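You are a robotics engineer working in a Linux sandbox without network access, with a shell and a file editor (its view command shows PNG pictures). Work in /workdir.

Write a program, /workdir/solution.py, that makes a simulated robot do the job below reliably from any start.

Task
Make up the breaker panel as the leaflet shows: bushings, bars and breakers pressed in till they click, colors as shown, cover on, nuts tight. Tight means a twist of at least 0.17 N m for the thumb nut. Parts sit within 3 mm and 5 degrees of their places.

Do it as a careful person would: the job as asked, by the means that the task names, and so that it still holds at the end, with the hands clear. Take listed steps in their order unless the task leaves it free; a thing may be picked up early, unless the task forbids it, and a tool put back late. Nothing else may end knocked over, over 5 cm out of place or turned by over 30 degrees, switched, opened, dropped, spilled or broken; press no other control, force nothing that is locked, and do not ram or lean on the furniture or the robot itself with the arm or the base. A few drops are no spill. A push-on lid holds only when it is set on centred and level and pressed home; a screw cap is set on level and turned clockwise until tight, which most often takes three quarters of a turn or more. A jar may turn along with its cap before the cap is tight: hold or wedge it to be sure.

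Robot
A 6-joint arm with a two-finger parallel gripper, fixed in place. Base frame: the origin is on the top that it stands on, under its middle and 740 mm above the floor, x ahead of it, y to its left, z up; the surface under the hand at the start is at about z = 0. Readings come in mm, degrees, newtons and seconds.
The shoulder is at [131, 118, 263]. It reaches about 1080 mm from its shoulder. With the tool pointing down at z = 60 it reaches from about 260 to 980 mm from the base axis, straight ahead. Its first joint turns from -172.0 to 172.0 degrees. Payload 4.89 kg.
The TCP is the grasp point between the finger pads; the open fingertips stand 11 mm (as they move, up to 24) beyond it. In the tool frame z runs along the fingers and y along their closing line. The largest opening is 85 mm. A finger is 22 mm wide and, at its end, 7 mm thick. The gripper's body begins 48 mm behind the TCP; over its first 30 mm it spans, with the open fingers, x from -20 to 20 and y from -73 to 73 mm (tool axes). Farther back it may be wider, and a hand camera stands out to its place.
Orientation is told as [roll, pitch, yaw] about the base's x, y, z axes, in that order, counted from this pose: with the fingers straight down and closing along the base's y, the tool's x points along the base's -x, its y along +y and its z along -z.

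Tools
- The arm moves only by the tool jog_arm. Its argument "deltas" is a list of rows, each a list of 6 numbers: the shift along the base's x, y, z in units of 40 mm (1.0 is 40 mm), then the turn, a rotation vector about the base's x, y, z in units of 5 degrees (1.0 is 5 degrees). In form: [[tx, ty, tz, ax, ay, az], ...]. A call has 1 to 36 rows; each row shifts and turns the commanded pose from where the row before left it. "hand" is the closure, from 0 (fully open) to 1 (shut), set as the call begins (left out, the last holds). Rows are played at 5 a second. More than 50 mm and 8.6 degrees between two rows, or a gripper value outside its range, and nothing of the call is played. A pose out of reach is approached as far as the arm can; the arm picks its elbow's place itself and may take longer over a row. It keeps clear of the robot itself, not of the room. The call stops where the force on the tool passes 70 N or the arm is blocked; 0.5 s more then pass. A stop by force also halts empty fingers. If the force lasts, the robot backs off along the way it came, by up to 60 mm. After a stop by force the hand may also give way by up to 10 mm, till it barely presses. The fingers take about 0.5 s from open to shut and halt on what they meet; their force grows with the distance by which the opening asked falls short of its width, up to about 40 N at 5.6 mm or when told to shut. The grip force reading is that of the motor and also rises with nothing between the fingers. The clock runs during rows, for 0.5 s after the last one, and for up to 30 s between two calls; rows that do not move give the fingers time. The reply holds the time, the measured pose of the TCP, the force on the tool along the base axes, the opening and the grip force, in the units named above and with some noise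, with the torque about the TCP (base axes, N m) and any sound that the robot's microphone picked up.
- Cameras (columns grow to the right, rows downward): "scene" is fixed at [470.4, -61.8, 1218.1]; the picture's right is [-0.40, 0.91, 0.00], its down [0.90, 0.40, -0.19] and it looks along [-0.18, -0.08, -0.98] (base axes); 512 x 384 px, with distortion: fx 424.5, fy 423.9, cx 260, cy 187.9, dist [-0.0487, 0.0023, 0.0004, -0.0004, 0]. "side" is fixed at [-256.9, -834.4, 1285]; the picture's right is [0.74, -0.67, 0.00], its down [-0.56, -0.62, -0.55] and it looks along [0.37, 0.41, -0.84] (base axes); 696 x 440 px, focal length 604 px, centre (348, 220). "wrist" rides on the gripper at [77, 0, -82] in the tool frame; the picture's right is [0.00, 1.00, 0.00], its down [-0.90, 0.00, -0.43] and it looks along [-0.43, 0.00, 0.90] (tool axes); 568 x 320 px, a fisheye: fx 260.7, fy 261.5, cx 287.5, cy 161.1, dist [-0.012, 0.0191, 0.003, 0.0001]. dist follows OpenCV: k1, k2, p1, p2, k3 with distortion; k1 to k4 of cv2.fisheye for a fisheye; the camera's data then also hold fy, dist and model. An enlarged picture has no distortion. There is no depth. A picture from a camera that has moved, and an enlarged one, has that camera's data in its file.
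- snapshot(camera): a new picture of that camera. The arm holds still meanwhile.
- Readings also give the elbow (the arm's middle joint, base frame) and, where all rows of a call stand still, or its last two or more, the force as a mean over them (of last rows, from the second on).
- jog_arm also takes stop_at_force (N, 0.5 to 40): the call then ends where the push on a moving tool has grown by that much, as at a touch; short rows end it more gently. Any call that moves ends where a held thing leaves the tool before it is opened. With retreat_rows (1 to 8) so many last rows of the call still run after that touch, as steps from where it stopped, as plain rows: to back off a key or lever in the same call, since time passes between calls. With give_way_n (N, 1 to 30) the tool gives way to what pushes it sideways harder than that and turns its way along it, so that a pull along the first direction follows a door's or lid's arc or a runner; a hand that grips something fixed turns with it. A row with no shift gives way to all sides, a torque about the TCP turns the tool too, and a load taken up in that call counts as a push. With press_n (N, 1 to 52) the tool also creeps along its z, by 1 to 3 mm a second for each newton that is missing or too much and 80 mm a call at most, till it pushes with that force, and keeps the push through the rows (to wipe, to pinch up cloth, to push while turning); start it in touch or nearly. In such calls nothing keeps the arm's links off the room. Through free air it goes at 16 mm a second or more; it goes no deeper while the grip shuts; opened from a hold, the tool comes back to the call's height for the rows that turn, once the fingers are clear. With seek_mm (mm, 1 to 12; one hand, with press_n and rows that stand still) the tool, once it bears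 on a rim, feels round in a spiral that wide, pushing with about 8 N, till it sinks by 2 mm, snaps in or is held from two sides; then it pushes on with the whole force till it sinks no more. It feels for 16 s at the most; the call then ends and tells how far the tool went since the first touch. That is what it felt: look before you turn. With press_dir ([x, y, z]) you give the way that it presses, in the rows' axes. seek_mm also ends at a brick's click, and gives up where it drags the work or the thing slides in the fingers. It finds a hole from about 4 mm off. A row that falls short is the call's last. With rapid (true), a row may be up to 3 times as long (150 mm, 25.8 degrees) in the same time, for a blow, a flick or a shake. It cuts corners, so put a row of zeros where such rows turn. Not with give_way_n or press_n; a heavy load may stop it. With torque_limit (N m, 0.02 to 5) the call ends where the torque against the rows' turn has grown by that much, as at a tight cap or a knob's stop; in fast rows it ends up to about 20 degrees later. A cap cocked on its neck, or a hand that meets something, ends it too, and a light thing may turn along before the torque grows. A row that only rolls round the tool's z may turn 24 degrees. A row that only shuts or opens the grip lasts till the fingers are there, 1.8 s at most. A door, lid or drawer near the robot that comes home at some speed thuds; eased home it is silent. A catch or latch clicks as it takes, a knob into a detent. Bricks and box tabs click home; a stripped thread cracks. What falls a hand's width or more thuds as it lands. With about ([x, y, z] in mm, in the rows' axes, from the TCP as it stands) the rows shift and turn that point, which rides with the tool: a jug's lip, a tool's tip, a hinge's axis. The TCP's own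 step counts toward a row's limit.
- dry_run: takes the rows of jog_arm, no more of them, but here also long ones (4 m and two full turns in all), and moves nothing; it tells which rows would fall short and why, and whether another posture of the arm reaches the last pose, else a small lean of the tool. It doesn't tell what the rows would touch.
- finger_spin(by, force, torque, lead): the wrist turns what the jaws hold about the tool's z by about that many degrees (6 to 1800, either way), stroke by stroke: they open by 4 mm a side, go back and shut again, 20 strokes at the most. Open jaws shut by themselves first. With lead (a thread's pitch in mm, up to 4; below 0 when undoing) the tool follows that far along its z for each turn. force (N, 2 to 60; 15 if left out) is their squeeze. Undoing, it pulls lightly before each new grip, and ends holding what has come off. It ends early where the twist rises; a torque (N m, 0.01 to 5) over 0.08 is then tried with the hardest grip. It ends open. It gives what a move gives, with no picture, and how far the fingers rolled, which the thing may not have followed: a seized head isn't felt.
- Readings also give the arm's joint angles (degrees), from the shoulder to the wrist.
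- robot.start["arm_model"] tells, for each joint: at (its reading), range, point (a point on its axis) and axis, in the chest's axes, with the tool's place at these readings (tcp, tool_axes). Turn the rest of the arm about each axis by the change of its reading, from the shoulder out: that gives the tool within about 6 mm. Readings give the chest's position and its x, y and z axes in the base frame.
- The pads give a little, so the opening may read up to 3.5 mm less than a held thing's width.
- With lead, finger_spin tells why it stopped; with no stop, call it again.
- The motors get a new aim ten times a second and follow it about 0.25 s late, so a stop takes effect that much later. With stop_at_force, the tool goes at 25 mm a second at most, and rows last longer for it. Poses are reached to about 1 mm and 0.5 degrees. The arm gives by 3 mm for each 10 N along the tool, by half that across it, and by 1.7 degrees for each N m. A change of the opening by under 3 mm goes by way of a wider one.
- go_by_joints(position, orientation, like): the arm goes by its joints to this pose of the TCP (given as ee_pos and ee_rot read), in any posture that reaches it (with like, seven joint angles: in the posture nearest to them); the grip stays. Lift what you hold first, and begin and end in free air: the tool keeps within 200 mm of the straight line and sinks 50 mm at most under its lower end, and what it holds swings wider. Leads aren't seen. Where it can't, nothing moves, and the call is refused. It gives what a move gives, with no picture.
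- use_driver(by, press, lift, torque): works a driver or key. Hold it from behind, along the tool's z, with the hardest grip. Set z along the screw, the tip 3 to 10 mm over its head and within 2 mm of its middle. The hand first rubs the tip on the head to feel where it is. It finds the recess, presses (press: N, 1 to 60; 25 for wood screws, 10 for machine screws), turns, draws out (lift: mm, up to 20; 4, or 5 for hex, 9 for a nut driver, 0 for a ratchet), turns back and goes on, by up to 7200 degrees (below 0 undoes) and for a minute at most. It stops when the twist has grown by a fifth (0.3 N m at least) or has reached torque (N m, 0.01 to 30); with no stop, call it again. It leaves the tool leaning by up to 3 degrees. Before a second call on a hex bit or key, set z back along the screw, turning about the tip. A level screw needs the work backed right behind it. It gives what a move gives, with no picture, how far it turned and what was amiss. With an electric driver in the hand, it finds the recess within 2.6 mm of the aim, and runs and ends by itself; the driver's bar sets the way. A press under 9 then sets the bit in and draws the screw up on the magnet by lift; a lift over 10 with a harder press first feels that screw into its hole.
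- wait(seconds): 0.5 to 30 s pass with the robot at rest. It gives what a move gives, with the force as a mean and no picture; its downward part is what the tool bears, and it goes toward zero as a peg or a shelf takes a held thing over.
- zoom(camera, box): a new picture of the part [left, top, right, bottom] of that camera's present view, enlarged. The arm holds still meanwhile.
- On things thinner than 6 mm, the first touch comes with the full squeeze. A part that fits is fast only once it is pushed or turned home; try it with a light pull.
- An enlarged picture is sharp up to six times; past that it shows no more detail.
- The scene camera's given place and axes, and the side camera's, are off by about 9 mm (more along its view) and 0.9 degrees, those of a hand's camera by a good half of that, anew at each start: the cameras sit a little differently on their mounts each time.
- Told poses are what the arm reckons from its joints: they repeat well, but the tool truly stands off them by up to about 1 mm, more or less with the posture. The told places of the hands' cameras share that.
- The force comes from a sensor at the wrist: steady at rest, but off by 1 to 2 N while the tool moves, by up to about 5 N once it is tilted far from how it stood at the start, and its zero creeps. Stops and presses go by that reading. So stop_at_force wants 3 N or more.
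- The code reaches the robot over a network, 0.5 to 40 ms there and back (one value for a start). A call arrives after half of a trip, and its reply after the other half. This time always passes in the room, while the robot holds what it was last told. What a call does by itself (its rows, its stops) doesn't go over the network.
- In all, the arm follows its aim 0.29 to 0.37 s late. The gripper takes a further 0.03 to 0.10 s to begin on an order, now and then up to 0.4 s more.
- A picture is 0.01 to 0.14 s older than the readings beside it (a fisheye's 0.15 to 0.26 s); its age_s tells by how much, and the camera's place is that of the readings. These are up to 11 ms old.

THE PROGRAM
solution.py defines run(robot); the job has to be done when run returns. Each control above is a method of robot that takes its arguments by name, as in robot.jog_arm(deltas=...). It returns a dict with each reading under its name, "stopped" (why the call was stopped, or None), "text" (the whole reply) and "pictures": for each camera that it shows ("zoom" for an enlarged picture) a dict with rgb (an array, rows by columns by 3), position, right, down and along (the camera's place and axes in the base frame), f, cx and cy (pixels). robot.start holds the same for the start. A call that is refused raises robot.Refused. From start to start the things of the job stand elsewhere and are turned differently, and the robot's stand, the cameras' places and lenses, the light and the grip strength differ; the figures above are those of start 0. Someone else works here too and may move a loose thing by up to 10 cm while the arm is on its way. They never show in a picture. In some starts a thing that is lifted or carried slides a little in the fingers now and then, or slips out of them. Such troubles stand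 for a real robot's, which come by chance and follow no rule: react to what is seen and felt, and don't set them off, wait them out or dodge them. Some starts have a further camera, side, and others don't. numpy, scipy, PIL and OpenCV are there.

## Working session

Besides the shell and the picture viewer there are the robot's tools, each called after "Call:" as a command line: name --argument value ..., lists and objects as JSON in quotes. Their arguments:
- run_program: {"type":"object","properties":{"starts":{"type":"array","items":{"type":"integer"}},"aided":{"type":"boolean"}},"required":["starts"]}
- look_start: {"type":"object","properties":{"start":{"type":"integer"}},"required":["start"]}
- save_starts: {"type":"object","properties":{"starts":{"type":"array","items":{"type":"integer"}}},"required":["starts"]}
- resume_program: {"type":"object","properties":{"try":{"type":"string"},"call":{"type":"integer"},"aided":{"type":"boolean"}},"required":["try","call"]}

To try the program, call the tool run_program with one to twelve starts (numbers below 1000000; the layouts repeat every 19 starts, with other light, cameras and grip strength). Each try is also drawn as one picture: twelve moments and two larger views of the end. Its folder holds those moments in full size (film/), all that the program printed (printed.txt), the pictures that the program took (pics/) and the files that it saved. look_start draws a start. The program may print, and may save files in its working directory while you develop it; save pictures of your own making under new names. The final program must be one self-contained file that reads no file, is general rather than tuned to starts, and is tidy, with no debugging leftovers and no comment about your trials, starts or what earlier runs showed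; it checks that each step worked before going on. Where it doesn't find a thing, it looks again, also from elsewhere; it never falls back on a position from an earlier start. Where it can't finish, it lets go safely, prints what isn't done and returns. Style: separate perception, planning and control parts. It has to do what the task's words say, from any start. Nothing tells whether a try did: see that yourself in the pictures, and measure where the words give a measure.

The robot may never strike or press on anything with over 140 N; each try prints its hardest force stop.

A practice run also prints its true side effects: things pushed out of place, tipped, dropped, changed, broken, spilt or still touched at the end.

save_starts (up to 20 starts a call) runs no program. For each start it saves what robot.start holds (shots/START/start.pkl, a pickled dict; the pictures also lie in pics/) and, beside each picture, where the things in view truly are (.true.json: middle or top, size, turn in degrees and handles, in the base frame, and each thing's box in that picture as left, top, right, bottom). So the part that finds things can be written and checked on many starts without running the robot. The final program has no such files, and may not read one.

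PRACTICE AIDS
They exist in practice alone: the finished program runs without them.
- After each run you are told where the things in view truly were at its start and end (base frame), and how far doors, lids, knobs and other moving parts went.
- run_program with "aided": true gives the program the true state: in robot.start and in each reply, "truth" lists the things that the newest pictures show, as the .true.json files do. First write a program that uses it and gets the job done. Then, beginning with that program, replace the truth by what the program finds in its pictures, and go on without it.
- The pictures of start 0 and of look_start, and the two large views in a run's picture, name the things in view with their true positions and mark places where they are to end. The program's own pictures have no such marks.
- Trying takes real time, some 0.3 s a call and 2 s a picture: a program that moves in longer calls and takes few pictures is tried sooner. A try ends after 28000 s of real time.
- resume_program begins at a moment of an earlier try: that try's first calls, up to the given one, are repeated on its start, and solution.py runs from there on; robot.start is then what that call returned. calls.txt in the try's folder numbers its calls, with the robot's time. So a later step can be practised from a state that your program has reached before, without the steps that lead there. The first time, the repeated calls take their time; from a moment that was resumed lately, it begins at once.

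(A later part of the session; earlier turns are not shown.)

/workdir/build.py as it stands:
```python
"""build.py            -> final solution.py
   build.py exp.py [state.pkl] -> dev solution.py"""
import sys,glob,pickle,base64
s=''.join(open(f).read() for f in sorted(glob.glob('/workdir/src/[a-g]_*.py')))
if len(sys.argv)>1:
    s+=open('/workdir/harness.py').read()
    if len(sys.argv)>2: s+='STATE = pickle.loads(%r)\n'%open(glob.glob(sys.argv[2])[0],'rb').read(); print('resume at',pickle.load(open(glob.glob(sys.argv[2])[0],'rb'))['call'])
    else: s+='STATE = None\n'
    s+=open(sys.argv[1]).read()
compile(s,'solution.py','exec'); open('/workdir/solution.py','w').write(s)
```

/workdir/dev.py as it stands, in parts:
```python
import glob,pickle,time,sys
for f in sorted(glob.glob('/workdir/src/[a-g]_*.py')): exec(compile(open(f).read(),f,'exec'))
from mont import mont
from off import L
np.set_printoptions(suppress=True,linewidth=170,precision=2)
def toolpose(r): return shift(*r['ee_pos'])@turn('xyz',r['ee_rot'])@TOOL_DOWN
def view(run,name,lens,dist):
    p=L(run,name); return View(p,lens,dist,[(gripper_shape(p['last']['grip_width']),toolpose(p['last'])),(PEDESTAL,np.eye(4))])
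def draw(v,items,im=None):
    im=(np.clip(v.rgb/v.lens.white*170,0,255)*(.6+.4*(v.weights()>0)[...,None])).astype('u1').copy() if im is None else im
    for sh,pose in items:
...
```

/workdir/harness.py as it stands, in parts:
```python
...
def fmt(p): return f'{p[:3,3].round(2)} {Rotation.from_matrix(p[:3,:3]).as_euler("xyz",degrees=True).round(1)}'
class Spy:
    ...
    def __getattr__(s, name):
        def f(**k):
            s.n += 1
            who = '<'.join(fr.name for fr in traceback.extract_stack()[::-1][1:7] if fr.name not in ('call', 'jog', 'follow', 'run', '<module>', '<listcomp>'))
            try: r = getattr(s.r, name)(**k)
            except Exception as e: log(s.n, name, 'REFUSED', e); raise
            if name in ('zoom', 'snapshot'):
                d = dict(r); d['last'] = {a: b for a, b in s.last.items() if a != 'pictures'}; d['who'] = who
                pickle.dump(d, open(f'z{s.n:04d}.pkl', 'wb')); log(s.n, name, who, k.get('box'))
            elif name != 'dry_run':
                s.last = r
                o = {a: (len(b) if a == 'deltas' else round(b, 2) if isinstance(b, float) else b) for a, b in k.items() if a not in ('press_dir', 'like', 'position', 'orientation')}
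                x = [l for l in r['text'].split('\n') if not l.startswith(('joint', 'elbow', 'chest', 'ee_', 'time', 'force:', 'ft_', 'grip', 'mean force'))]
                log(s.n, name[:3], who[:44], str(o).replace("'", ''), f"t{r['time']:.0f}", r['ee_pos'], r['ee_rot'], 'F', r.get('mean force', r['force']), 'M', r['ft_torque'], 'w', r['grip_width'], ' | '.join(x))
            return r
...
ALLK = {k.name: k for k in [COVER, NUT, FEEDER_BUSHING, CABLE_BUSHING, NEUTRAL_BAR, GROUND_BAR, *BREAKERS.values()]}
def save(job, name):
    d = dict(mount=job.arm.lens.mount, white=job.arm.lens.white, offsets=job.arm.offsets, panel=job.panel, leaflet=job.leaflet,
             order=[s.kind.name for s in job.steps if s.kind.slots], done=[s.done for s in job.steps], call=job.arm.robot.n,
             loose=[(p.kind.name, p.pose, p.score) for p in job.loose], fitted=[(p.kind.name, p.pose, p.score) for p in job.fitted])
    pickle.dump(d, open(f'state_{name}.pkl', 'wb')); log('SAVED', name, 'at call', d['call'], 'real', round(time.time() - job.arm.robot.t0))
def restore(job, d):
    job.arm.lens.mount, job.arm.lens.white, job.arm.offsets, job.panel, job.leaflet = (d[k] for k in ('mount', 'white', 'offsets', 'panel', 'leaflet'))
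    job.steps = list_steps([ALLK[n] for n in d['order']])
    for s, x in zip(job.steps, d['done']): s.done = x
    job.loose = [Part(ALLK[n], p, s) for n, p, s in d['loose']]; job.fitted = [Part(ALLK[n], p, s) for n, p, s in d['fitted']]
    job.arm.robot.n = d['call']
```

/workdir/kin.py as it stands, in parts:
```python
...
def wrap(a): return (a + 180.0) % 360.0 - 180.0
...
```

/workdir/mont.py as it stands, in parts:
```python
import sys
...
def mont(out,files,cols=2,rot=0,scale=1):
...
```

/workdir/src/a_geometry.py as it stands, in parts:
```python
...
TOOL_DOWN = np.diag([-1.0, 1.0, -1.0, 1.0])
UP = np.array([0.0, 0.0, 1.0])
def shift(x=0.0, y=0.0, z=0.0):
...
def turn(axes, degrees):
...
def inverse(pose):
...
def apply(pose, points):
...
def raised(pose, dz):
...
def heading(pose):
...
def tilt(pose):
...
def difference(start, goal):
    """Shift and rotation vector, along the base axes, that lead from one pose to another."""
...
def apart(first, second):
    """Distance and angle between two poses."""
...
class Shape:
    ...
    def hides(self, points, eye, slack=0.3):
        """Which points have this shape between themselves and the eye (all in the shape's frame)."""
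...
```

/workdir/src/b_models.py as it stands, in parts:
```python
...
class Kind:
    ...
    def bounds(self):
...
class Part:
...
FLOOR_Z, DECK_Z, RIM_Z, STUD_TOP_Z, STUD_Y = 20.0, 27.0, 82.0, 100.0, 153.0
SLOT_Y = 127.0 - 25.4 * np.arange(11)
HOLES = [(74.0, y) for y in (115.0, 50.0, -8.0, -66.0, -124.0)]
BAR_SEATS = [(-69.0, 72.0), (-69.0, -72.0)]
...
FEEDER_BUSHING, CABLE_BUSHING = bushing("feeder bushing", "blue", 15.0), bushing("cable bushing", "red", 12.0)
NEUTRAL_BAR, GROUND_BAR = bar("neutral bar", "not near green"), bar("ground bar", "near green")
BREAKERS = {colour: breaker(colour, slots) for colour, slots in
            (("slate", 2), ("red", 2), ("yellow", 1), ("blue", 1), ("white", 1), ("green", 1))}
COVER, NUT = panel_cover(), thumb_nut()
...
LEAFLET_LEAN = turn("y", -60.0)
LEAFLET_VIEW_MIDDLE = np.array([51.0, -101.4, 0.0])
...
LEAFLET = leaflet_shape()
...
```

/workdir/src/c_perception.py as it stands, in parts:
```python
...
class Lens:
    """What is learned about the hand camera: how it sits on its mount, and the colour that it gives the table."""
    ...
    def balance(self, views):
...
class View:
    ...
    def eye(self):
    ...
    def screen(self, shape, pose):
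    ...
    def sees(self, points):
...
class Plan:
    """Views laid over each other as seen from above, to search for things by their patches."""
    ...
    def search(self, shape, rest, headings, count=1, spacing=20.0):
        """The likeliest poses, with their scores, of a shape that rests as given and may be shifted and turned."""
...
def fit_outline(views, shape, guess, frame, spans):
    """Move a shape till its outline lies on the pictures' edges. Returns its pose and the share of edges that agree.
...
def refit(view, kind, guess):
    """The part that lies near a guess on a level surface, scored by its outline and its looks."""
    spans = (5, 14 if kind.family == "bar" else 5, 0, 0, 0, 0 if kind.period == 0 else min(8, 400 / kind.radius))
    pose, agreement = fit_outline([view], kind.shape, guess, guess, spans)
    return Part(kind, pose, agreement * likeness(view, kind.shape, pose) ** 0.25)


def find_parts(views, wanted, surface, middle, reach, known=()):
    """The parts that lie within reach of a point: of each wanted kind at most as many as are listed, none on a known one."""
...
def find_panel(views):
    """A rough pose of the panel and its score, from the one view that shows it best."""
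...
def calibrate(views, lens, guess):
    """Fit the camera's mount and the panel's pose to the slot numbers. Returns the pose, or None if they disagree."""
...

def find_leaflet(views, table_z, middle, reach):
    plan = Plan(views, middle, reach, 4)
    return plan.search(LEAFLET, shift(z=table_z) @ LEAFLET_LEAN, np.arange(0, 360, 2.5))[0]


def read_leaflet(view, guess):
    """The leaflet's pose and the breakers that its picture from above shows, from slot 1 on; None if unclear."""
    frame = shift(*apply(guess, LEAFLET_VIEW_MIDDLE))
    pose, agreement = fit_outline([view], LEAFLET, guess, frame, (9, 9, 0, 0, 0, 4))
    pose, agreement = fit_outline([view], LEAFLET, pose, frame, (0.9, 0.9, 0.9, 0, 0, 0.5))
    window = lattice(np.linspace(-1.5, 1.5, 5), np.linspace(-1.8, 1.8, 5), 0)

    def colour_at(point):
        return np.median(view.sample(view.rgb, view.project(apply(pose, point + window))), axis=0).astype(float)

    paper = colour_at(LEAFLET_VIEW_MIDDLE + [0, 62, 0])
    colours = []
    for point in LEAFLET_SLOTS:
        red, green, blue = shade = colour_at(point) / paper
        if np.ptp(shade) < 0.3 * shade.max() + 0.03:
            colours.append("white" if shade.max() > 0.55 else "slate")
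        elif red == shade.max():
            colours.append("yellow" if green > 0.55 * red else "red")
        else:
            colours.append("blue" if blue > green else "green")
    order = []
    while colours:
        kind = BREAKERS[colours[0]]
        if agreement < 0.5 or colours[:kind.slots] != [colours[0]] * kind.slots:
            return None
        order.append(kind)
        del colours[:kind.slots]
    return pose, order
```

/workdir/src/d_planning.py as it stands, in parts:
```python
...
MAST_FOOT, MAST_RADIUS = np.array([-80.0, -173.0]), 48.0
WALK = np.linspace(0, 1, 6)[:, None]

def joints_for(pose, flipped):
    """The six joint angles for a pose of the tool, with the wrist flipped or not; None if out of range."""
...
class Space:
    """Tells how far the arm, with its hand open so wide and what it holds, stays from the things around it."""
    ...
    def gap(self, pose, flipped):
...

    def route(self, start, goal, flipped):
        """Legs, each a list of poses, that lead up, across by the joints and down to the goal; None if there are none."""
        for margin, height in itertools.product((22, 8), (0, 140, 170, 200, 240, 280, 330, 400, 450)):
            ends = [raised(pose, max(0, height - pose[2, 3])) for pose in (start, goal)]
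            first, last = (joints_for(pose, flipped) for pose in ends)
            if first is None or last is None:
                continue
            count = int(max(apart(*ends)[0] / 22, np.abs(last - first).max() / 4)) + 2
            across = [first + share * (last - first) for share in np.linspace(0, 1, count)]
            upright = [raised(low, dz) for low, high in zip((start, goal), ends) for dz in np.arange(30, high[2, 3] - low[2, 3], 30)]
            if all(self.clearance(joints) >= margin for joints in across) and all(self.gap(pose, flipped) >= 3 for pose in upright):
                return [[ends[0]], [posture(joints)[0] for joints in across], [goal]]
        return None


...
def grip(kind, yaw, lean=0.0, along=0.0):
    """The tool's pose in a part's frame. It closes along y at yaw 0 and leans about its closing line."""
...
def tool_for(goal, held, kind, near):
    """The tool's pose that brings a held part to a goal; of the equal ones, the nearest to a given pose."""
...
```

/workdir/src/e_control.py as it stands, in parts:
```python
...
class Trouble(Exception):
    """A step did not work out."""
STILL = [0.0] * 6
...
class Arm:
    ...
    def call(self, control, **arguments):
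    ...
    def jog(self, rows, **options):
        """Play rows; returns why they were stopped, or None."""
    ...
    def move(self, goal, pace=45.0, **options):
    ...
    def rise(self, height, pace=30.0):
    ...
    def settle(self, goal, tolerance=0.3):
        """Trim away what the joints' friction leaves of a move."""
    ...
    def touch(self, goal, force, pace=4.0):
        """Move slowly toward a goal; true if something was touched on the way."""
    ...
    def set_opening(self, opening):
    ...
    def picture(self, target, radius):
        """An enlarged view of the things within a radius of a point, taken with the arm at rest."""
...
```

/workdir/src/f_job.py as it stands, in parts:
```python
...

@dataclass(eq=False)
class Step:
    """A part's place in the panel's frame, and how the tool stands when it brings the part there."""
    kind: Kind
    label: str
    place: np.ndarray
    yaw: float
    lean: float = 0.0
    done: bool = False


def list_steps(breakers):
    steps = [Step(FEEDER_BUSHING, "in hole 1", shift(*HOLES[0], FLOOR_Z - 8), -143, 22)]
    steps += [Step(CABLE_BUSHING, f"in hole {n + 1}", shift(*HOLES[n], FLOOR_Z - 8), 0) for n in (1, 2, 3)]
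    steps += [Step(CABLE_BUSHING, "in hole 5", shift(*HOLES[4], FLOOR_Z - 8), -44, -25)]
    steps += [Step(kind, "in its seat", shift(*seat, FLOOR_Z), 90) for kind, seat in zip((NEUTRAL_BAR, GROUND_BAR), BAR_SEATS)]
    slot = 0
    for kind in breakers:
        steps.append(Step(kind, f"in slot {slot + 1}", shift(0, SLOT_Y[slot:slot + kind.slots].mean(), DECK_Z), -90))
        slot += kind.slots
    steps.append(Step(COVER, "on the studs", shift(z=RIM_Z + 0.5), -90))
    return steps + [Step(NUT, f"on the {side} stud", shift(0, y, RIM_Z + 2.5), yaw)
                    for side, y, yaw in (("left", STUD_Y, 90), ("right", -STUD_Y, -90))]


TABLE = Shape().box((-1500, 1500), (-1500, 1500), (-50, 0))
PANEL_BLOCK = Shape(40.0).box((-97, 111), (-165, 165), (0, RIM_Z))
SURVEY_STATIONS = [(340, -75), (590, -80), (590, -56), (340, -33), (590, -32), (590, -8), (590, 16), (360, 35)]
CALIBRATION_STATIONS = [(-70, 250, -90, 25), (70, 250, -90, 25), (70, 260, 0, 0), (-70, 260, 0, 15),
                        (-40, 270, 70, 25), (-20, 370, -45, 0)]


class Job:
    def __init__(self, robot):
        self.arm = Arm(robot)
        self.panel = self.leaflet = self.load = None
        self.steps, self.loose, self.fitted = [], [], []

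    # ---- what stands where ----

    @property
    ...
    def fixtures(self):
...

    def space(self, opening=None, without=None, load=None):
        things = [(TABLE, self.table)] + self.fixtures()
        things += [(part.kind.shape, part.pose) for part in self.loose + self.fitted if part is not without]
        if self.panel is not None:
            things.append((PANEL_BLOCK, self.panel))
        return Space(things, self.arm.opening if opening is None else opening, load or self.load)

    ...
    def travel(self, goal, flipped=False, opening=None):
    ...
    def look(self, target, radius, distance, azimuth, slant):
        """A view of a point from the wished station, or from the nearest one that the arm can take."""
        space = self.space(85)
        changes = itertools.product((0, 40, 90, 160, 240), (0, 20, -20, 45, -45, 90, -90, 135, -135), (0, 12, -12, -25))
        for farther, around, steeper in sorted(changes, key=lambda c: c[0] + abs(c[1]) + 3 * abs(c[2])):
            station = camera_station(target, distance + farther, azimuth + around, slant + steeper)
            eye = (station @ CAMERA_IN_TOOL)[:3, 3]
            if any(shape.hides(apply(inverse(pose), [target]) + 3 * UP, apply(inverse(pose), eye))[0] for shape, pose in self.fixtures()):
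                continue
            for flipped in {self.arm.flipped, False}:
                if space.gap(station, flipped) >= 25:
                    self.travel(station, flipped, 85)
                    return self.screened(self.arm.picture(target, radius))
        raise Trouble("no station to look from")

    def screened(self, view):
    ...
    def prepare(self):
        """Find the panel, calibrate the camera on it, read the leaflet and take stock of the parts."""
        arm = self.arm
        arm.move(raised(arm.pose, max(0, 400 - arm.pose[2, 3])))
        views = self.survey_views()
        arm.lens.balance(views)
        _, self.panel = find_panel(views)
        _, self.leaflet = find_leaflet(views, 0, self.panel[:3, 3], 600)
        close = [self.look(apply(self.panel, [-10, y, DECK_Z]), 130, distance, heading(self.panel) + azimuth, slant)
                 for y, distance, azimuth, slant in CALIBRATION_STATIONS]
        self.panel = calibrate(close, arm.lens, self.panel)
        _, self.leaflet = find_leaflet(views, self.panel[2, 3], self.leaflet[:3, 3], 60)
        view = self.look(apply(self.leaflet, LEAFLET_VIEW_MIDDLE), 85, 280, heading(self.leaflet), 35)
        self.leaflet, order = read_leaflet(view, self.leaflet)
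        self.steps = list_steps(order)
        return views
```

```bash
cd /workdir && python - <<'E'
s=open('src/c_perception.py').read()
s=s.replace('''    pose, agreement = fit_outline([view], kind.shape, guess, guess, spans)
    return Part(''','''    pose, agreement = fit_outline([view], kind.shape, guess, guess, spans)
    if 0.35 < agreement < 0.75:
        pose, agreement = fit_outline([view], kind.shape, pose, pose, spans)
    return Part(''')
open('src/c_perception.py','w').write(s)

s=open('src/d_planning.py').read()
s=s.replace('''        for margin, height in itertools.product((22, 8), (0, 140, 170, 200, 240, 280, 330, 400, 450)):
            ends = [raised(pose, max(0, height - pose[2, 3])) for pose in (start, goal)]
''','''        for margin, height in itertools.product((20, 8), (95, 125, 155, 190, 230, 280, 340, 410)):
            ends = [self.lifted(pose, height) for pose in (start, goal)]
''')
s=s.replace('''    def route(self''','''    def lifted(self, pose, height):
        """The pose, raised if need be till the hand and its load are wholly above a height."""
        return raised(pose, max(0.0, height - apply(pose, self.hand)[:, 2].min()))

    def route(self''')
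s+='''

@dataclass(eq=False)
class Step:
    """A part's place in the panel's frame, and how the tool best stands when it brings the part there."""
    kind: Kind
    label: str
    place: np.ndarray
    yaw: float
    lean: float = 0.0
    done: bool = False


def list_steps(breakers):
    steps = [Step(FEEDER_BUSHING, "in hole 1", shift(*HOLES[0], FLOOR_Z - 8), -143, 22)]
    steps += [Step(CABLE_BUSHING, f"in hole {n + 1}", shift(*HOLES[n], FLOOR_Z - 8), 0) for n in (1, 2, 3)]
    steps += [Step(CABLE_BUSHING, "in hole 5", shift(*HOLES[4], FLOOR_Z - 8), -44, -25)]
    steps += [Step(kind, "in its seat", shift(*seat, FLOOR_Z), -90) for kind, seat in zip((NEUTRAL_BAR, GROUND_BAR), BAR_SEATS)]
    slot = 0
    for kind in breakers:
        steps.append(Step(kind, f"in slot {slot + 1}", shift(0, SLOT_Y[slot:slot + kind.slots].mean(), DECK_Z), -90))
        slot += kind.slots
    steps.append(Step(COVER, "on the studs", shift(z=RIM_Z + 0.5), -90))
    return steps + [Step(NUT, f"on the {side} stud", shift(0, y, RIM_Z + 2.5), yaw)
                    for side, y, yaw in (("left", STUD_Y, 90), ("right", -STUD_Y, -90))]


@dataclass
class Transfer:
    """How a part gets to its place: the tool's pose in the part's frame and at the place, and the wrist's side at both ends."""
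    grasp: np.ndarray
    pick_flipped: bool
    place: np.ndarray
    place_flipped: bool
    cost: float


def grasp_choices(step):
    """Triples of a cost, a grasp and the matching pose of the tool in the frame of the place."""
    kind = step.kind
    if kind.period == 0:
        return [(0, grip(kind, yaw, step.lean), grip(kind, step.yaw, step.lean)) for yaw in range(0, 360, 15)]
    leans = {"bar": (0, 10, -10, 20, -20), "breaker": (0, 15, -15)}.get(kind.family, (0,))
    alongs = (0, 15, -15, 30, -30) if kind.family == "bar" else (0,)
    return [(abs(lean) + 0.5 * abs(along) + 0.02 * abs(wrap(yaw + spin - step.yaw)),
             grip(kind, yaw, lean, along), turn("z", spin) @ grip(kind, yaw, lean, along))
            for yaw, lean, along, spin in itertools.product((90, -90), leans, alongs, range(0, 360, int(kind.period)))]


def plan_transfer(part, step, goal, space, place_space, flipped):
    """The cheapest way to take a part and bring it to a goal, or None. `flipped` is the wrist's side as it stands."""
    def gaps(room, pose, depth):
        poses = (raised(pose, depth), room.lifted(raised(pose, HOVER), 110))
        return {side: min(room.gap(one, side) for one in poses) for side in (False, True)}

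    transfers = []
    for cost, grasp, local in grasp_choices(step):
        place_gaps = gaps(place_space, goal @ local, 45)
        pick_gaps = gaps(space, part.pose @ grasp, 0) if max(place_gaps.values()) > 0 else {}
        for (first, pick_gap), (second, place_gap) in itertools.product(pick_gaps.items(), place_gaps.items()):
            joints = joints_for(goal @ local, second)
            if pick_gap > 1.5 and place_gap > 0 and joints is not None:
                swing = abs(joints[5] - joints_for(part.pose @ grasp, first)[5]) if first == second else 0
                total = cost + 3 * (first != flipped) + 8 * (first != second) + 3 * max(0, 12 - pick_gap) + 0.01 * swing
                transfers.append(Transfer(grasp, first, goal @ local, second, total))
    return min(transfers, key=lambda transfer: transfer.cost, default=None)
'''
s=s.replace('''WALK = np''','''HOVER = 90.0
WALK = np''')
open('src/d_planning.py','w').write(s)

s=open('src/f_job.py').read()
a=s.index('@dataclass(eq=False)\nclass Step'); b=s.index('TABLE = Shape')
s=s[:a]+s[b:]
s=s.replace("shape.hides(apply(inverse(pose), [target]) + 3 * UP,","shape.hides(apply(inverse(pose), [target + 0.1 * (eye - target)]),")
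s=s.replace('''        self.steps = list_steps(order)
        return views
''','''        self.steps = list_steps(order)
        self.take_stock(views)

    def take_stock(self, views):
        for view in views:
            view.screen(PANEL_BLOCK, self.panel)
            view.screen(LEAFLET, self.leaflet)
        wanted = [step.kind for step in self.steps if not step.done]
        self.loose = find_parts(views, wanted, self.table, self.panel[:3, 3], 620)

    def inspect(self, part):
        """Look at a loose part from where the hand stands; true if it lies about where it was thought to."""
        view = self.screened(self.arm.picture(part.middle, part.kind.radius + 30))
        seen = refit(view, part.kind, part.pose)
        if seen.score < 0.6:
            seen = max([seen] + find_parts([view], [part.kind], self.table, part.middle, 25), key=lambda one: one.score)
        if seen.score < 0.45:
            return False
        part.pose, part.score = seen.pose, seen.score
        return True

    # ---- taking and bringing ----

    def plan(self, step):
        """The part for a step that is easiest to take, and how to take it."""
        kind, choices = step.kind, []
        place_space = Space(self.fixtures(), kind.grip_width)
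        for part in self.loose:
            if part.kind is kind:
                space = self.space(kind.grip_width + 18, without=part, table=False)
                transfer = plan_transfer(part, step, self.panel @ step.place, space, place_space, self.arm.flipped)
                if transfer:
                    choices.append((transfer.cost + 0.01 * apart(part.pose, self.panel)[0], part, transfer))
        return min(choices, key=lambda choice: choice[0], default=(0, None, None))[1:]

    def pick(self, part, transfer):
        arm, kind = self.arm, part.kind
        opening = kind.grip_width + 18
        self.travel(self.space(opening).lifted(raised(part.pose @ transfer.grasp, HOVER), 95), transfer.pick_flipped, opening)
        if not self.inspect(part):
            raise Trouble(f"the {kind.name} is no longer where it was")
        tool = part.pose @ transfer.grasp
        arm.move(shift(z=arm.pose[2, 3] - tool[2, 3]) @ tool)
        if arm.touch(tool, 7):
            raise Trouble(f"the fingers met something beside the {kind.name}")
        arm.settle(tool, 0.5)
        arm.set_opening(0)
        if abs(arm.opening - kind.grip_width) > 3.5:
            raise Trouble(f"the fingers missed the {kind.name}")
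        held = inverse(arm.pose) @ part.pose
        held[1, 3] -= apply(held, transfer.grasp[:3, 3])[1]
        self.loose.remove(part)
        self.load = (kind.shape, held)

    def bring(self, step, transfer):
        tool = tool_for(self.panel @ step.place, self.load[1], step.kind, transfer.place)
        self.travel(self.space().lifted(tool, 110), transfer.place_flipped)
        return tool
''')
s=s.replace('''    def space(self, opening=None, without=None, load=None):
        things = [(TABLE, self.table)] + self.fixtures()
''','''    def space(self, opening=None, without=None, table=True):
        things = [(TABLE, self.table)] * table + self.fixtures()
''').replace("opening, load or self.load)","opening, self.load)")
open('src/f_job.py','w').write(s)
s=open('harness.py').read()
s=s.replace("fitted=[(p.kind.name, p.pose, p.score) for p in job.fitted])","fitted=[(p.kind.name, p.pose, p.score) for p in job.fitted],\n             load=job.load and ([k.name for k in ALLK.values() if k.shape is job.load[0]][0], job.load[1]))")
s=s.replace("    job.arm.robot.n = d['call']","    job.arm.robot.n = d['call']; job.load = d.get('load') and (ALLK[d['load'][0]].shape, d['load'][1])")
s=s.replace("if name in ('zoom', 'snapshot'):","if name in ('zoom', 'snapshot'):\n                if 'wrist' in s.start.get('pictures', {}) and not os.path.exists('fish.pkl'): pickle.dump({a: b for a, b in s.start['pictures']['wrist'].items() if a != 'rgb'}, open('fish.pkl', 'wb'))")
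open('harness.py','w').write(s)
E
cat > t2.py <<'E'
from dev import *
K={k.name:k for k in [COVER,*BREAKERS.values(),NEUTRAL_BAR,GROUND_BAR,FEEDER_BUSHING,CABLE_BUSHING,NUT]}; K['panel cover']=COVER
import json,types
order=[BREAKERS[c] for c in 'slate red yellow blue white yellow green blue yellow'.split()]
class A: flipped=False; opening=85
for s in (2,7,11,13):
    m,w,P,l=pickle.load(open(f'runs/009_start{s}/calib.pkl','rb')); tr=pickle.load(open(f'runs/009_start{s}/truth.pkl','rb'))
    j=Job.__new__(Job); j.arm=A(); j.panel=P; j.leaflet=l; j.load=None; j.fitted=[]; j.steps=list_steps(order)
    j.loose=[Part(K[x['name']],shift(*x['centre'][:2],P[2,3])@turn('z',x['yaw']+90)) for x in tr if x['name'] in K]+[Part(NUT,shift(550,84,0))]
    out=[];t=time.time()
    for st in j.steps:
        p,T=j.plan(st)
        if p is None: out.append(st.kind.name[:6]+' NONE'); continue
        g=T.grasp@TOOL_DOWN; e=Rotation.from_matrix(g[:3,:3]).as_euler('ZYX',degrees=True)
        out.append(f"{st.kind.name[:6]} {'NF'[T.pick_flipped]}{'NF'[T.place_flipped]} y{e[0]:.0f} l{e[1]:.0f} c{T.cost:.0f}"); j.loose.remove(p); j.arm.flipped=T.place_flipped
    print(s,f'{time.time()-t:.1f}s',' | '.join(out))
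E
python t2.py
```

```text
2 3.6s feeder FF y-60 l22 c3 | cable  FF y30 l0 c0 | cable  FF y75 l0 c0 | cable  FF y60 l0 c0 | cable  FF y-60 l-25 c3 | neutra FF y-90 l0 c18 | ground NN y-90 l0 c3 | main b FF y-90 l0 c3 | red br NF y-90 l0 c11 | yellow FF y-90 l0 c0 | blue b NN y-90 l0 c3 | white  NN y-90 l0 c0 | yellow NN y-90 l0 c0 | green  NN y-90 l0 c0 | blue b NN y-90 l0 c0 | yellow NONE | cover NN y-90 l0 c1 | thumb  NF y0 l0 c8 | thumb  NONE
7 4.5s feeder FF y-105 l22 c3 | cable  FF y60 l0 c0 | cable  FF y90 l0 c0 | cable  FF y45 l0 c3 | cable  FF y0 l-25 c0 | neutra FF y90 l0 c4 | ground NN y-90 l0 c3 | main b NF y-90 l0 c8 | red br NF y-90 l0 c11 | yellow FF y-90 l0 c0 | blue b NN y-90 l0 c3 | white  NN y-90 l0 c0 | yellow NN y-90 l0 c0 | green  NN y-90 l0 c0 | blue b NN y-90 l0 c0 | yellow NONE | cover NN y-90 l0 c1 | thumb  NF y-120 l0 c10 | thumb  NONE
11 3.2s feeder FF y-45 l22 c3 | cable  FF y45 l0 c0 | cable  FF y60 l0 c0 | cable  FF y60 l0 c0 | cable  FF y-90 l-25 c3 | neutra FF y90 l0 c4 | ground NN y-90 l0 c3 | main b NF y-90 l0 c8 | red br NF y-90 l0 c11 | yellow FF y-90 l0 c0 | blue b NN y-90 l0 c3 | white  NN y-90 l0 c0 | yellow NN y-90 l0 c0 | green  NN y-90 l0 c0 | blue b NN y-90 l0 c0 | yellow NONE | cover NN y-90 l0 c1 | thumb  NF y0 l0 c8 | thumb  NONE
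13 3.2s feeder FF y-75 l22 c3 | cable  FF y60 l0 c0 | cable  FF y30 l0 c0 | cable  FF y90 l0 c0 | cable  NN y-120 l-25 c4 | neutra FF y90 l-10 c32 | ground NN y-90 l0 c13 | main b NF y-90 l0 c8 | red br NF y-90 l0 c11 | yellow FF y-90 l0 c0 | blue b NN y-90 l0 c3 | white  NN y-90 l0 c0 | yellow NN y-90 l0 c0 | green  NN y-90 l0 c0 | blue b NN y-90 l0 c0 | yellow NONE | cover NN y-90 l0 c1 | thumb  NF y0 l0 c8 | thumb  NONE
```

```bash
cd /workdir && cat >> harness.py <<'E'
def part_in_panel(job):
    p = inverse(job.panel) @ job.arm.pose @ job.load[1]; return f'{p[:3,3].round(2)} tilt {tilt(p):.1f}'
def profile(job, n, step=1.0, limit=30):
    arm = job.arm; arm.call('wait', seconds=0.5); f0 = np.array(arm.reading['mean force'] if 'mean force' in arm.reading else arm.reading['force']); out = []
    for i in range(n):
        arm.sounds.clear(); arm.jog([[0, 0, -step / 40, 0, 0, 0], STILL, STILL])
        f = np.array(arm.reading.get('mean force', arm.reading['force'])) - f0
        z = (inverse(job.panel) @ arm.pose @ job.load[1])[2, 3]
        out.append(f'{z:.1f}:{f.round(0).astype(int).tolist()}' + ''.join(arm.sounds))
        if abs(f[2]) > limit: break
    print(' '.join(out).replace(', ', ','))
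def held_picture(job, kind):
    return job.arm.picture(apply(job.arm.pose @ job.load[1], kind.bounds.mean(0)), min(kind.radius, 45) + 18)
E
cat > e2.py <<'E'
def run(robot):
    job = Job(Spy(robot)); job.prepare(); save(job, 'ready'); arm = job.arm
    print(fmt(job.panel), difference(np.eye(4), job.arm.lens.mount), fmt(job.leaflet), job.arm.offset, np.std(job.arm.offsets, 0))
    print([(p.kind.name[:6], round(p.score, 2)) for p in job.loose])
    for step in job.steps[1], job.steps[0]:
        part, T = job.plan(step); job.pick(part, T); held_picture(job, step.kind)
        tool = job.bring(step, T); held_picture(job, step.kind); save(job, 'over' + step.label[-1])
        print('touch', arm.touch(raised(tool, 12), 7)); arm.settle(raised(tool, 12)); print(part_in_panel(job)); held_picture(job, step.kind)
        profile(job, 20); print(part_in_panel(job), arm.opening)
        arm.rise(2); arm.set_opening(step.kind.grip_width + 8); job.load = None; arm.touch(raised(tool, 100), 10)
        arm.picture(apply(job.panel @ step.place, [0, 0, 15]), 40)
E
python build.py e2.py
```

```text
(no output)
```

Call:
run_program --starts '[7]'

```text
start 7: the program crashed; ended at 67 s after 46 calls; force stops 0; side effects: none; picture: runs/012_start7/film.png
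truly, at the start (base frame, mm): panel cover middle [289.0, 208.0, 12.0], turned -93.0 degrees; feeder bushing middle [499.0, 255.0, 11.0], turned -101.0 degrees; cable bushing middle [439.0, 225.0, 11.0], turned -116.0 degrees; cable bushing middle [497.0, 86.0, 11.0], turned -74.0 degrees; cable bushing middle [468.0, 137.0, 11.0], turned -79.0 degrees; cable bushing middle [441.0, 71.0, 11.0], turned -113.0 degrees; neutral bar middle [117.0, -351.0, 11.0], turned -58.0 degrees; ground bar middle [106.0, -592.0, 11.0], turned -78.0 degrees; main breaker middle [412.0, -433.0, 37.0], turned -70.0 degrees; red breaker middle [387.0, -660.0, 37.0], turned -95.0 degrees; yellow breaker middle [269.0, -412.0, 37.0], turned -104.0 degrees; blue breaker middle [262.0, -664.0, 37.0], turned -91.0 degrees; white breaker middle [269.0, -536.0, 37.0], turned -90.0 degrees; yellow breaker middle [294.0, -595.0, 37.0], turned -99.0 degrees; green breaker middle [303.0, -475.0, 37.0], turned -75.0 degrees; blue breaker middle [411.0, -508.0, 37.0], turned -89.0 degrees
truly, at the end (base frame, mm): panel cover middle [289.0, 208.0, 12.0], turned -93.0 degrees; feeder bushing middle [499.0, 255.0, 11.0], turned -101.0 degrees; cable bushing middle [439.0, 225.0, 11.0], turned -116.0 degrees; cable bushing middle [497.0, 86.0, 11.0], turned -74.0 degrees; cable bushing middle [468.0, 137.0, 11.0], turned -79.0 degrees; cable bushing middle [441.0, 71.0, 11.0], turned -113.0 degrees; neutral bar middle [117.0, -351.0, 11.0], turned -58.0 degrees; ground bar middle [106.0, -592.0, 11.0], turned -78.0 degrees; main breaker middle [412.0, -433.0, 37.0], turned -70.0 degrees; red breaker middle [387.0, -660.0, 37.0], turned -95.0 degrees; yellow breaker middle [269.0, -412.0, 37.0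], turned -104.0 degrees; blue breaker middle [262.0, -664.0, 37.0], turned -91.0 degrees; white breaker middle [269.0, -536.0, 37.0], turned -90.0 degrees; yellow breaker middle [294.0, -595.0, 37.0], turned -99.0 degrees; green breaker middle [303.0, -475.0, 37.0], turned -75.0 degrees; blue breaker middle [411.0, -508.0, 37.0], turned -89.0 degrees
Traceback (most recent call last):
  File "solution.py", line 1269, in run
    job = Job(Spy(robot)); job.prepare(); save(job, 'ready'); arm = job.arm
                           ~~~~~~~~~~~^^
  File "solution.py", line 1155, in prepare
    self.leaflet, order = read_leaflet(view, self.leaflet)
    ^^^^^^^^^^^^^^^^^^^
TypeError: cannot unpack non-iterable NoneType object
```

```bash
cd /workdir && tail -22 runs/012_start7/log.txt | cut -c1-200 && cat > t2.py <<'E'
from dev import *
run='012_start7'; lens=Lens()
vs=[view(run,f'z{n:04d}',lens,520) for n in range(4,26,3)]; lens.balance(vs)
sc,P=find_panel(vs); print(sc,fmt(P)); sc,l=find_leaflet(vs,0,P[:3,3],600); print(sc,fmt(l))
fs=sorted(glob.glob(f'runs/{run}/z*.pkl'))[8:]
cv=[view(run,f.split('/')[-1][:-4],lens,d) for f,d in zip(fs,(250,250,260,260,270,370,280))]
P=calibrate(cv[:6],lens,P); print(fmt(P),difference(np.eye(4),lens.mount)); m,w,P0,l0=pickle.load(open('runs/009_start7/calib.pkl','rb')); print(fmt(P0),difference(np.eye(4),m),fmt(l0))
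sc,l=find_leaflet(vs,P[2,3],l[:3,3],60); print(sc,fmt(l))
v=cv[6]; frame=shift(*apply(l,LEAFLET_VIEW_MIDDLE))
q,ag=fit_outline([v],LEAFLET,l,frame,(9,9,0,0,0,4)); print(ag,fmt(q))
mont('v/a.png',[draw(v,[(LEAFLET,l)]),draw(v,[(LEAFLET,q)])],2)
E
python t2.py
```

```text
25 zoom picture<look<survey_views<prepare [166, 39, 408, 281]
26 jog travel<look<prepare {deltas: 21, hand: 0.01} t37 [283.0, -224.8, 172.1] [0.0, 0.6, -90.0] F [0.4, 0.4, 0.2] M [-0.05, 0.06, 0.0] w 85.2 
27 wai picture<look<prepare {seconds: 0.5} t38 [283.1, -224.9, 172.1] [-0.1, 0.6, -89.9] F [0.5, 0.16, 0.15] M [0.03, 0.1, 0.01] w 85.2 
28 zoom picture<look<prepare<_run_code [162, 37, 412, 286]
29 jog travel<look<prepare {deltas: 6, hand: 0.01} t40 [281.8, -86.0, 171.0] [-0.1, 0.4, -89.9] F [-0.5, -0.3, -0.6] M [0.03, -0.09, -0.01] w 85.2 
30 wai picture<look<prepare {seconds: 0.5} t41 [281.8, -86.2, 171.1] [-0.1, 0.4, -89.9] F [-0.52, 0.02, -0.22] M [-0.04, -0.13, -0.02] w 85.2 
31 zoom picture<look<prepare<_run_code [163, 35, 414, 286]
32 jog travel<look<prepare {deltas: 16, hand: 0.01} t45 [318.1, -114.5, 180.5] [-0.1, 25.2, -0.3] F [0.3, 0.4, 0.2] M [-0.08, 0.07, 0.06] w 85.2 
33 wai picture<look<prepare {seconds: 0.5} t46 [318.0, -114.4, 180.5] [-0.1, 25.2, -0.3] F [-0.19, 0.89, -0.02] M [-0.09, 0.05, 0.06] w 85.2 
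34 zoom picture<look<prepare<_run_code [166, 39, 407, 280]
35 jog travel<look<prepare {deltas: 6, hand: 0.01} t48 [276.5, -255.4, 184.6] [0.1, 10.6, 0.4] F [0.8, 0.3, 0.4] M [-0.05, 0.12, 0.04] w 85.2 
36 wai picture<look<prepare {seconds: 0.5} t49 [276.5, -255.2, 184.6] [0.1, 10.6, 0.4] F [0.86, 0.41, 0.0] M [-0.07, 0.17, 0.04] w 85.2 
37 zoom picture<look<prepare<_run_code [166, 40, 408, 282]
38 jog travel<look<prepare {deltas: 12, hand: 0.01} t52 [282.3, -227.6, 193.4] [0.0, 12.6, 69.7] F [0.2, 0.5, -0.3] M [-0.08, 0.02, 0.02] w 85.2 
39 wai picture<look<prepare {seconds: 0.5} t53 [282.2, -227.6, 193.4] [0.0, 12.6, 69.7] F [0.18, 0.36, -0.66] M [-0.08, 0.04, 0.01] w 85.2 
40 zoom picture<look<prepare<_run_code [170, 44, 405, 278]
41 jog travel<look<prepare {deltas: 19, hand: 0.01} t58 [306.6, -229.8, 291.2] [-0.1, 25.2, -44.9] F [-0.9, 0.5, -0.8] M [-0.06, -0.08, -0.04] w 85.2 
42 wai picture<look<prepare {seconds: 0.5} t59 [306.6, -229.8, 291.2] [0.0, 25.2, -44.8] F [-0.82, 0.55, -0.39] M [-0.08, -0.08, -0.05] w 85.2 
43 zoom picture<look<prepare<_run_code [200, 72, 376, 248]
44 jog travel<look<prepare {deltas: 26, hand: 0.01} t66 [451.1, -630.2, 206.8] [0.2, -9.7, 74.7] F [0.0, 1.0, 0.1] M [-0.16, -0.02, -0.03] w 85.2 
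45 wai picture<look<prepare {seconds: 0.5} t67 [451.0, -630.1, 206.8] [0.2, -9.7, 74.7] F [-0.11, 1.03, 0.44] M [-0.22, -0.03, -0.01] w 85.2 
46 zoom picture<look<prepare<_run_code [210, 83, 364, 237]
0.9539564251899719 [ 293.76 -185.1     0.  ] 0.00
0.7296167612075806 [ 369.76 -561.1     0.  ] 75.00
[ 295.28 -189.94    0.94] -0.02 [-0.78  3.34  9.38  0.32 -0.37 -0.24]
[ 295.36 -189.83    0.26] 0.00 [-0.78  2.92 10.1   0.28 -0.36 -0.24] [ 491.74 -197.44   -0.9 ] 4.41
0.6796481609344482 [ 365.76 -561.1     0.94] 75.00
0.16131716966629028 [ 359.29 -565.7     0.94] 76.33
```

View /workdir/v/a.png

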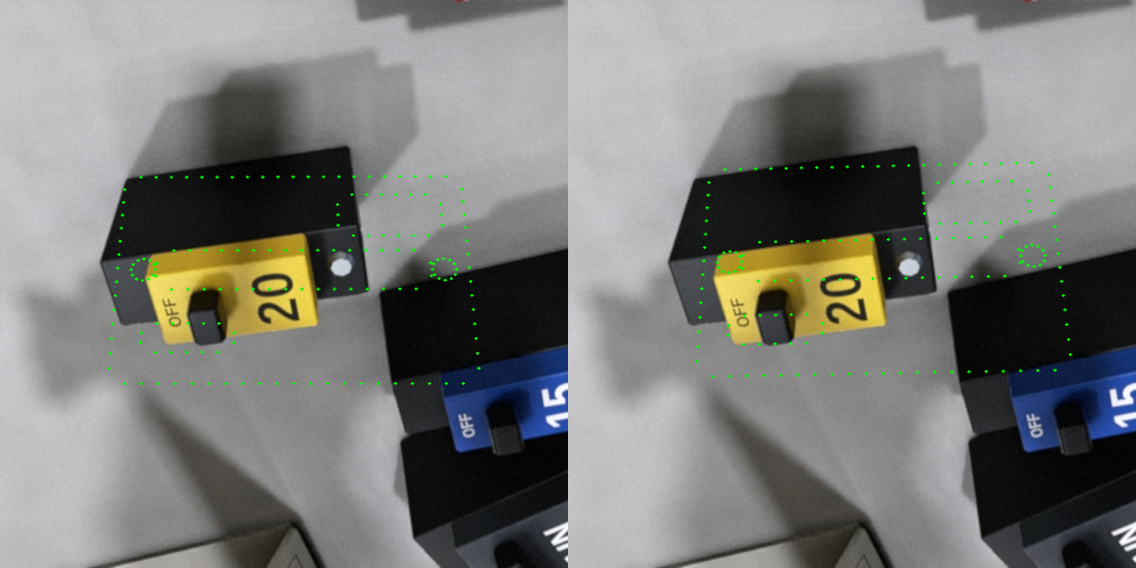

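```bash
cd /workdir && python - <<'E'
s=open('src/c_perception.py').read()
a=s.index('def find_leaflet'); b=s.index('def read_leaflet')
s=s[:a]+'''def fit_leaflet(view, guess, spans):
    return fit_outline([view], LEAFLET, guess, shift(*apply(guess, LEAFLET_VIEW_MIDDLE)), spans)


def find_leaflet(views, panel):
    """The score and the pose of the leaflet, which faces the panel from beyond it."""
    found = []
    for view in views:
        plan = Plan([view], apply(panel, [280, 0, 0]), 240, 4)
        score, pose = plan.search(LEAFLET, shift(z=panel[2, 3]) @ LEAFLET_LEAN, heading(panel) + np.arange(-35, 35.1, 2.5))[0]
        if view.sees(apply(pose, LEAFLET.points)).mean() > 0.9:
            pose, agreement = fit_leaflet(view, pose, (8, 8, 0, 0, 0, 4))
            found.append((agreement * score ** 0.5, pose))
    return max(found, key=lambda candidate: candidate[0], default=(0.0, None))


'''+s[b:]
s=s.replace('''    frame = shift(*apply(guess, LEAFLET_VIEW_MIDDLE))
    pose, agreement = fit_outline([view], LEAFLET, guess, frame, (9, 9, 0, 0, 0, 4))
    pose, agreement = fit_outline([view], LEAFLET, pose, frame, (0.9, 0.9, 0.9, 0, 0, 0.5))
''','''    pose, agreement = fit_leaflet(view, guess, (10, 10, 0, 0, 0, 4))
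    pose, agreement = fit_leaflet(view, pose, (0.9, 0.9, 0.9, 0, 0, 0.5))
''')
open('src/c_perception.py','w').write(s)
s=open('src/f_job.py').read()
s=s.replace("find_leaflet(views, 0, self.panel[:3, 3], 600)","find_leaflet(views, self.panel)").replace("find_leaflet(views, self.panel[2, 3], self.leaflet[:3, 3], 60)","find_leaflet(views, self.panel)")
open('src/f_job.py','w').write(s)
E
cat > t2.py <<'E'
from dev import *
for run,names,d in [(f'011_start{s}',[f'z{n:04d}' for n in range(4,26,3)],520) for s in (7,13)]+[(f'009_start{s}',[f'sv{i}' for i in range(6)],560) for s in (2,11)]:
    s=run.split('start')[1]; m,w,P0,l0=pickle.load(open(f'runs/009_start{s}/calib.pkl','rb')); lens=Lens()
    vs=[view(run,n,lens,d) for n in names]; lens.balance(vs); t=time.time()
    sc,P=find_panel(vs); print(run,f'{sc:.2f}',fmt(P),'| true leaflet',fmt(l0),time.time()-t)
    for cal in (0,1):
        if cal: lens.mount=m; P=P0
        t=time.time(); print('   ',[(i,round(sc,2),fmt(l)) for i,(sc,l) in enumerate(find_leaflet([v],P) for v in vs) if l is not None],round(time.time()-t,1))
E
python t2.py
```

```text
011_start7 0.92 [ 293.26 -187.06    0.  ] 0.00 | true leaflet [ 491.74 -197.44   -0.9 ] 4.41 1.542609691619873
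    [(0, 0.15, '[ 336.81 -286.5     0.  ] -35.54'), (1, 0.16, '[ 329.91 -294.79    0.  ] -37.57'), (2, 0.11, '[ 469.68 -427.39    0.  ] -11.37'), (3, 0.63, '[ 496.4  -196.48    0.  ] 4.02'), (4, 0.69, '[ 492.02 -192.33    0.  ] 4.07'), (5, 0.18, '[495.82 -33.59   0.  ] 6.50'), (6, 0.12, '[510.43  33.51   0.  ] -12.89')] 1.1
    [(0, 0.09, '[ 344.79 -289.52    0.26] -37.75'), (1, 0.11, '[ 345.72 -299.16    0.26] -37.40'), (2, 0.11, '[ 461.34 -427.8     0.26] -9.72'), (3, 0.67, '[ 489.71 -197.72    0.26] 4.80'), (4, 0.74, '[ 490.96 -196.88    0.26] 4.32'), (5, 0.19, '[496.89 -38.21   0.26] 7.75'), (6, 0.1, '[435.63  15.6    0.26] 31.88')] 0.7
011_start13 0.97 [ 293.21 -189.17    0.  ] 0.00 | true leaflet [ 468.49 -291.94    1.41] -2.15 1.565427541732788
    [(0, 0.14, '[ 336.73 -277.25    0.  ] -35.62'), (1, 0.13, '[ 351.5  -294.67    0.  ] -36.53'), (2, 0.58, '[ 465.68 -292.34    0.  ] -1.38'), (4, 0.69, '[ 470.17 -289.76    0.  ] -1.30'), (5, 0.19, '[ 448.35 -152.18    0.  ] 20.09')] 0.9
    [(1, 0.15, '[ 329.38 -280.69    1.03] -32.16'), (2, 0.72, '[ 468.29 -293.29    1.03] -1.52'), (4, 0.82, '[ 468.84 -293.07    1.03] -1.65'), (5, 0.19, '[ 444.48 -157.29    1.03] 20.13')] 0.7
009_start2 1.00 [ 295.75 -185.57    0.  ] 0.00 | true leaflet [ 486.22 -283.82    1.73] -3.25 1.1427781581878662
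    [(1, 0.24, '[486.01 -74.19   0.  ] -1.51'), (2, 0.78, '[ 485.92 -280.15    0.  ] -1.86'), (3, 0.82, '[ 486.45 -278.55    0.  ] -1.92'), (4, 0.77, '[ 487.04 -277.44    0.  ] -1.81')] 0.7
    [(1, 0.25, '[488.98 -76.78   1.07] -2.32'), (2, 0.77, '[ 486.89 -284.83    1.07] -2.39'), (3, 0.8, '[ 486.82 -285.09    1.07] -2.44'), (4, 0.78, '[ 486.53 -285.29    1.07] -2.45')] 0.5
009_start11 0.63 [ 298.53 -187.69    0.  ] 0.00 | true leaflet [ 494.47 -225.13    1.78] 2.23 1.0918200016021729
    [(1, 0.14, '[466.42 -28.69   0.  ] 12.09'), (2, 0.76, '[ 500.63 -225.98    0.  ] 1.51'), (3, 0.85, '[ 503.12 -225.95    0.  ] 1.56'), (4, 0.23, '[ 472.78 -422.16    0.  ] -13.90'), (5, 0.18, '[ 339.32 -297.64    0.  ] -35.69')] 0.7
    [(1, 0.12, '[458.22 -26.37   2.11] 12.09'), (2, 0.78, '[ 494.26 -224.74    2.11] 2.09'), (3, 0.83, '[ 494.76 -224.4     2.11] 1.84'), (4, 0.22, '[ 467.5  -424.73    2.11] -17.44'), (5, 0.18, '[ 339.03 -288.23    2.11] -37.34')] 0.5
```

```bash
cd /workdir && python build.py e2.py
```

```text
(no output)
```

Call:
run_program --starts '[7]'

```text
start 7: the program ran to its end; ended at 222 s after 139 calls; force stops 0; side effects: none; picture: runs/013_start7/film.png
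truly, at the start (base frame, mm): panel cover middle [289.0, 208.0, 12.0], turned -93.0 degrees; feeder bushing middle [499.0, 255.0, 11.0], turned -101.0 degrees; cable bushing middle [439.0, 225.0, 11.0], turned -116.0 degrees; cable bushing middle [497.0, 86.0, 11.0], turned -74.0 degrees; cable bushing middle [468.0, 137.0, 11.0], turned -79.0 degrees; cable bushing middle [441.0, 71.0, 11.0], turned -113.0 degrees; neutral bar middle [117.0, -351.0, 11.0], turned -58.0 degrees; ground bar middle [106.0, -592.0, 11.0], turned -78.0 degrees; main breaker middle [412.0, -433.0, 37.0], turned -70.0 degrees; red breaker middle [387.0, -660.0, 37.0], turned -95.0 degrees; yellow breaker middle [269.0, -412.0, 37.0], turned -104.0 degrees; blue breaker middle [262.0, -664.0, 37.0], turned -91.0 degrees; white breaker middle [269.0, -536.0, 37.0], turned -90.0 degrees; yellow breaker middle [294.0, -595.0, 37.0], turned -99.0 degrees; green breaker middle [303.0, -475.0, 37.0], turned -75.0 degrees; blue breaker middle [411.0, -508.0, 37.0], turned -89.0 degrees
truly, at the end (base frame, mm): panel cover middle [289.0, 208.0, 12.0], turned -93.0 degrees; feeder bushing middle [368.0, -75.0, 24.0], turned -126.0 degrees; cable bushing middle [439.0, 225.0, 11.0], turned -116.0 degrees; cable bushing middle [497.0, 86.0, 11.0], turned -74.0 degrees; cable bushing middle [468.0, 137.0, 11.0], turned -79.0 degrees; cable bushing middle [368.0, -140.0, 24.0], turned -159.0 degrees; neutral bar middle [117.0, -351.0, 11.0], turned -58.0 degrees; ground bar middle [106.0, -592.0, 11.0], turned -78.0 degrees; main breaker middle [412.0, -433.0, 37.0], turned -70.0 degrees; red breaker middle [387.0, -660.0, 37.0], turned -95.0 degrees; yellow breaker middle [269.0, -412.0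, 37.0], turned -104.0 degrees; blue breaker middle [262.0, -664.0, 37.0], turned -91.0 degrees; white breaker middle [269.0, -536.0, 37.0], turned -90.0 degrees; yellow breaker middle [294.0, -595.0, 37.0], turned -99.0 degrees; green breaker middle [303.0, -475.0, 37.0], turned -75.0 degrees; blue breaker middle [411.0, -508.0, 37.0], turned -89.0 degrees
[ 295.33 -190.09    1.51] [0. 0. 0.] [-0.84  3.17  8.79  0.28 -0.39 -0.28] [ 490.63 -197.83    1.58] [ -0.  -60.    4.3] [ 1.12 -0.09  0.03] [0.19 0.17 0.16]
[('thumb ', 0.88), ('blue b', 0.85), ('thumb ', 0.84), ('yellow', 0.81), ('red br', 0.81), ('blue b', 0.8), ('white ', 0.8), ('green ', 0.78), ('yellow', 0.74), ('ground', 0.73), ('cable ', 0.72), ('yellow', 0.72), ('cable ', 0.7), ('main b', 0.68), ('cover', 0.68), ('feeder', 0.66), ('neutra', 0.62), ('cable ', 0.61), ('cable ', 0.58)]
touch False
[73.92 49.86 24.6 ] tilt 0.2
22.7:[1,0,1] 21.7:[1,0,1] 20.6:[1,0,0] 19.7:[0,0,0] 18.7:[0,0,1] 17.6:[1,0,0] 17.6:[1,0,0] 16.0:[1,0,1] 14.9:[1,0,1] 14.1:[0,0,2] 13.9:[1,0,3] 13.0:[-2,1,5]heard: snap 13.0:[-3,1,8] 13.0:[-4,2,11] 13.0:[-4,2,14] 13.0:[-5,3,17] 13.0:[-5,3,21] 12.9:[-5,4,24] 12.9:[-6,4,27] 12.8:[-6,4,30]
[73.38 50.03 12.78] tilt 0.4 23.6
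touch False
[ 73.87 115.01  24.26] tilt 0.2
23.0:[0,-1,0] 21.9:[0,0,0] 21.1:[0,0,0] 20.1:[0,0,0] 18.9:[0,0,0] 17.8:[0,-1,1] 17.0:[0,-1,0] 15.8:[0,-1,1] 15.0:[0,0,1] 14.1:[0,0,1] 13.9:[0,0,3] 12.7:[1,0,4]heard: snap 12.7:[0,-1,7] 12.6:[0,-1,10] 12.6:[0,-1,12] 12.5:[0,-1,15] 12.5:[0,-2,19] 12.5:[0,-2,21] 12.5:[1,-1,25] 12.5:[1,-1,28]
[ 73.8  114.64  12.47] tilt 0.6 29.2
```

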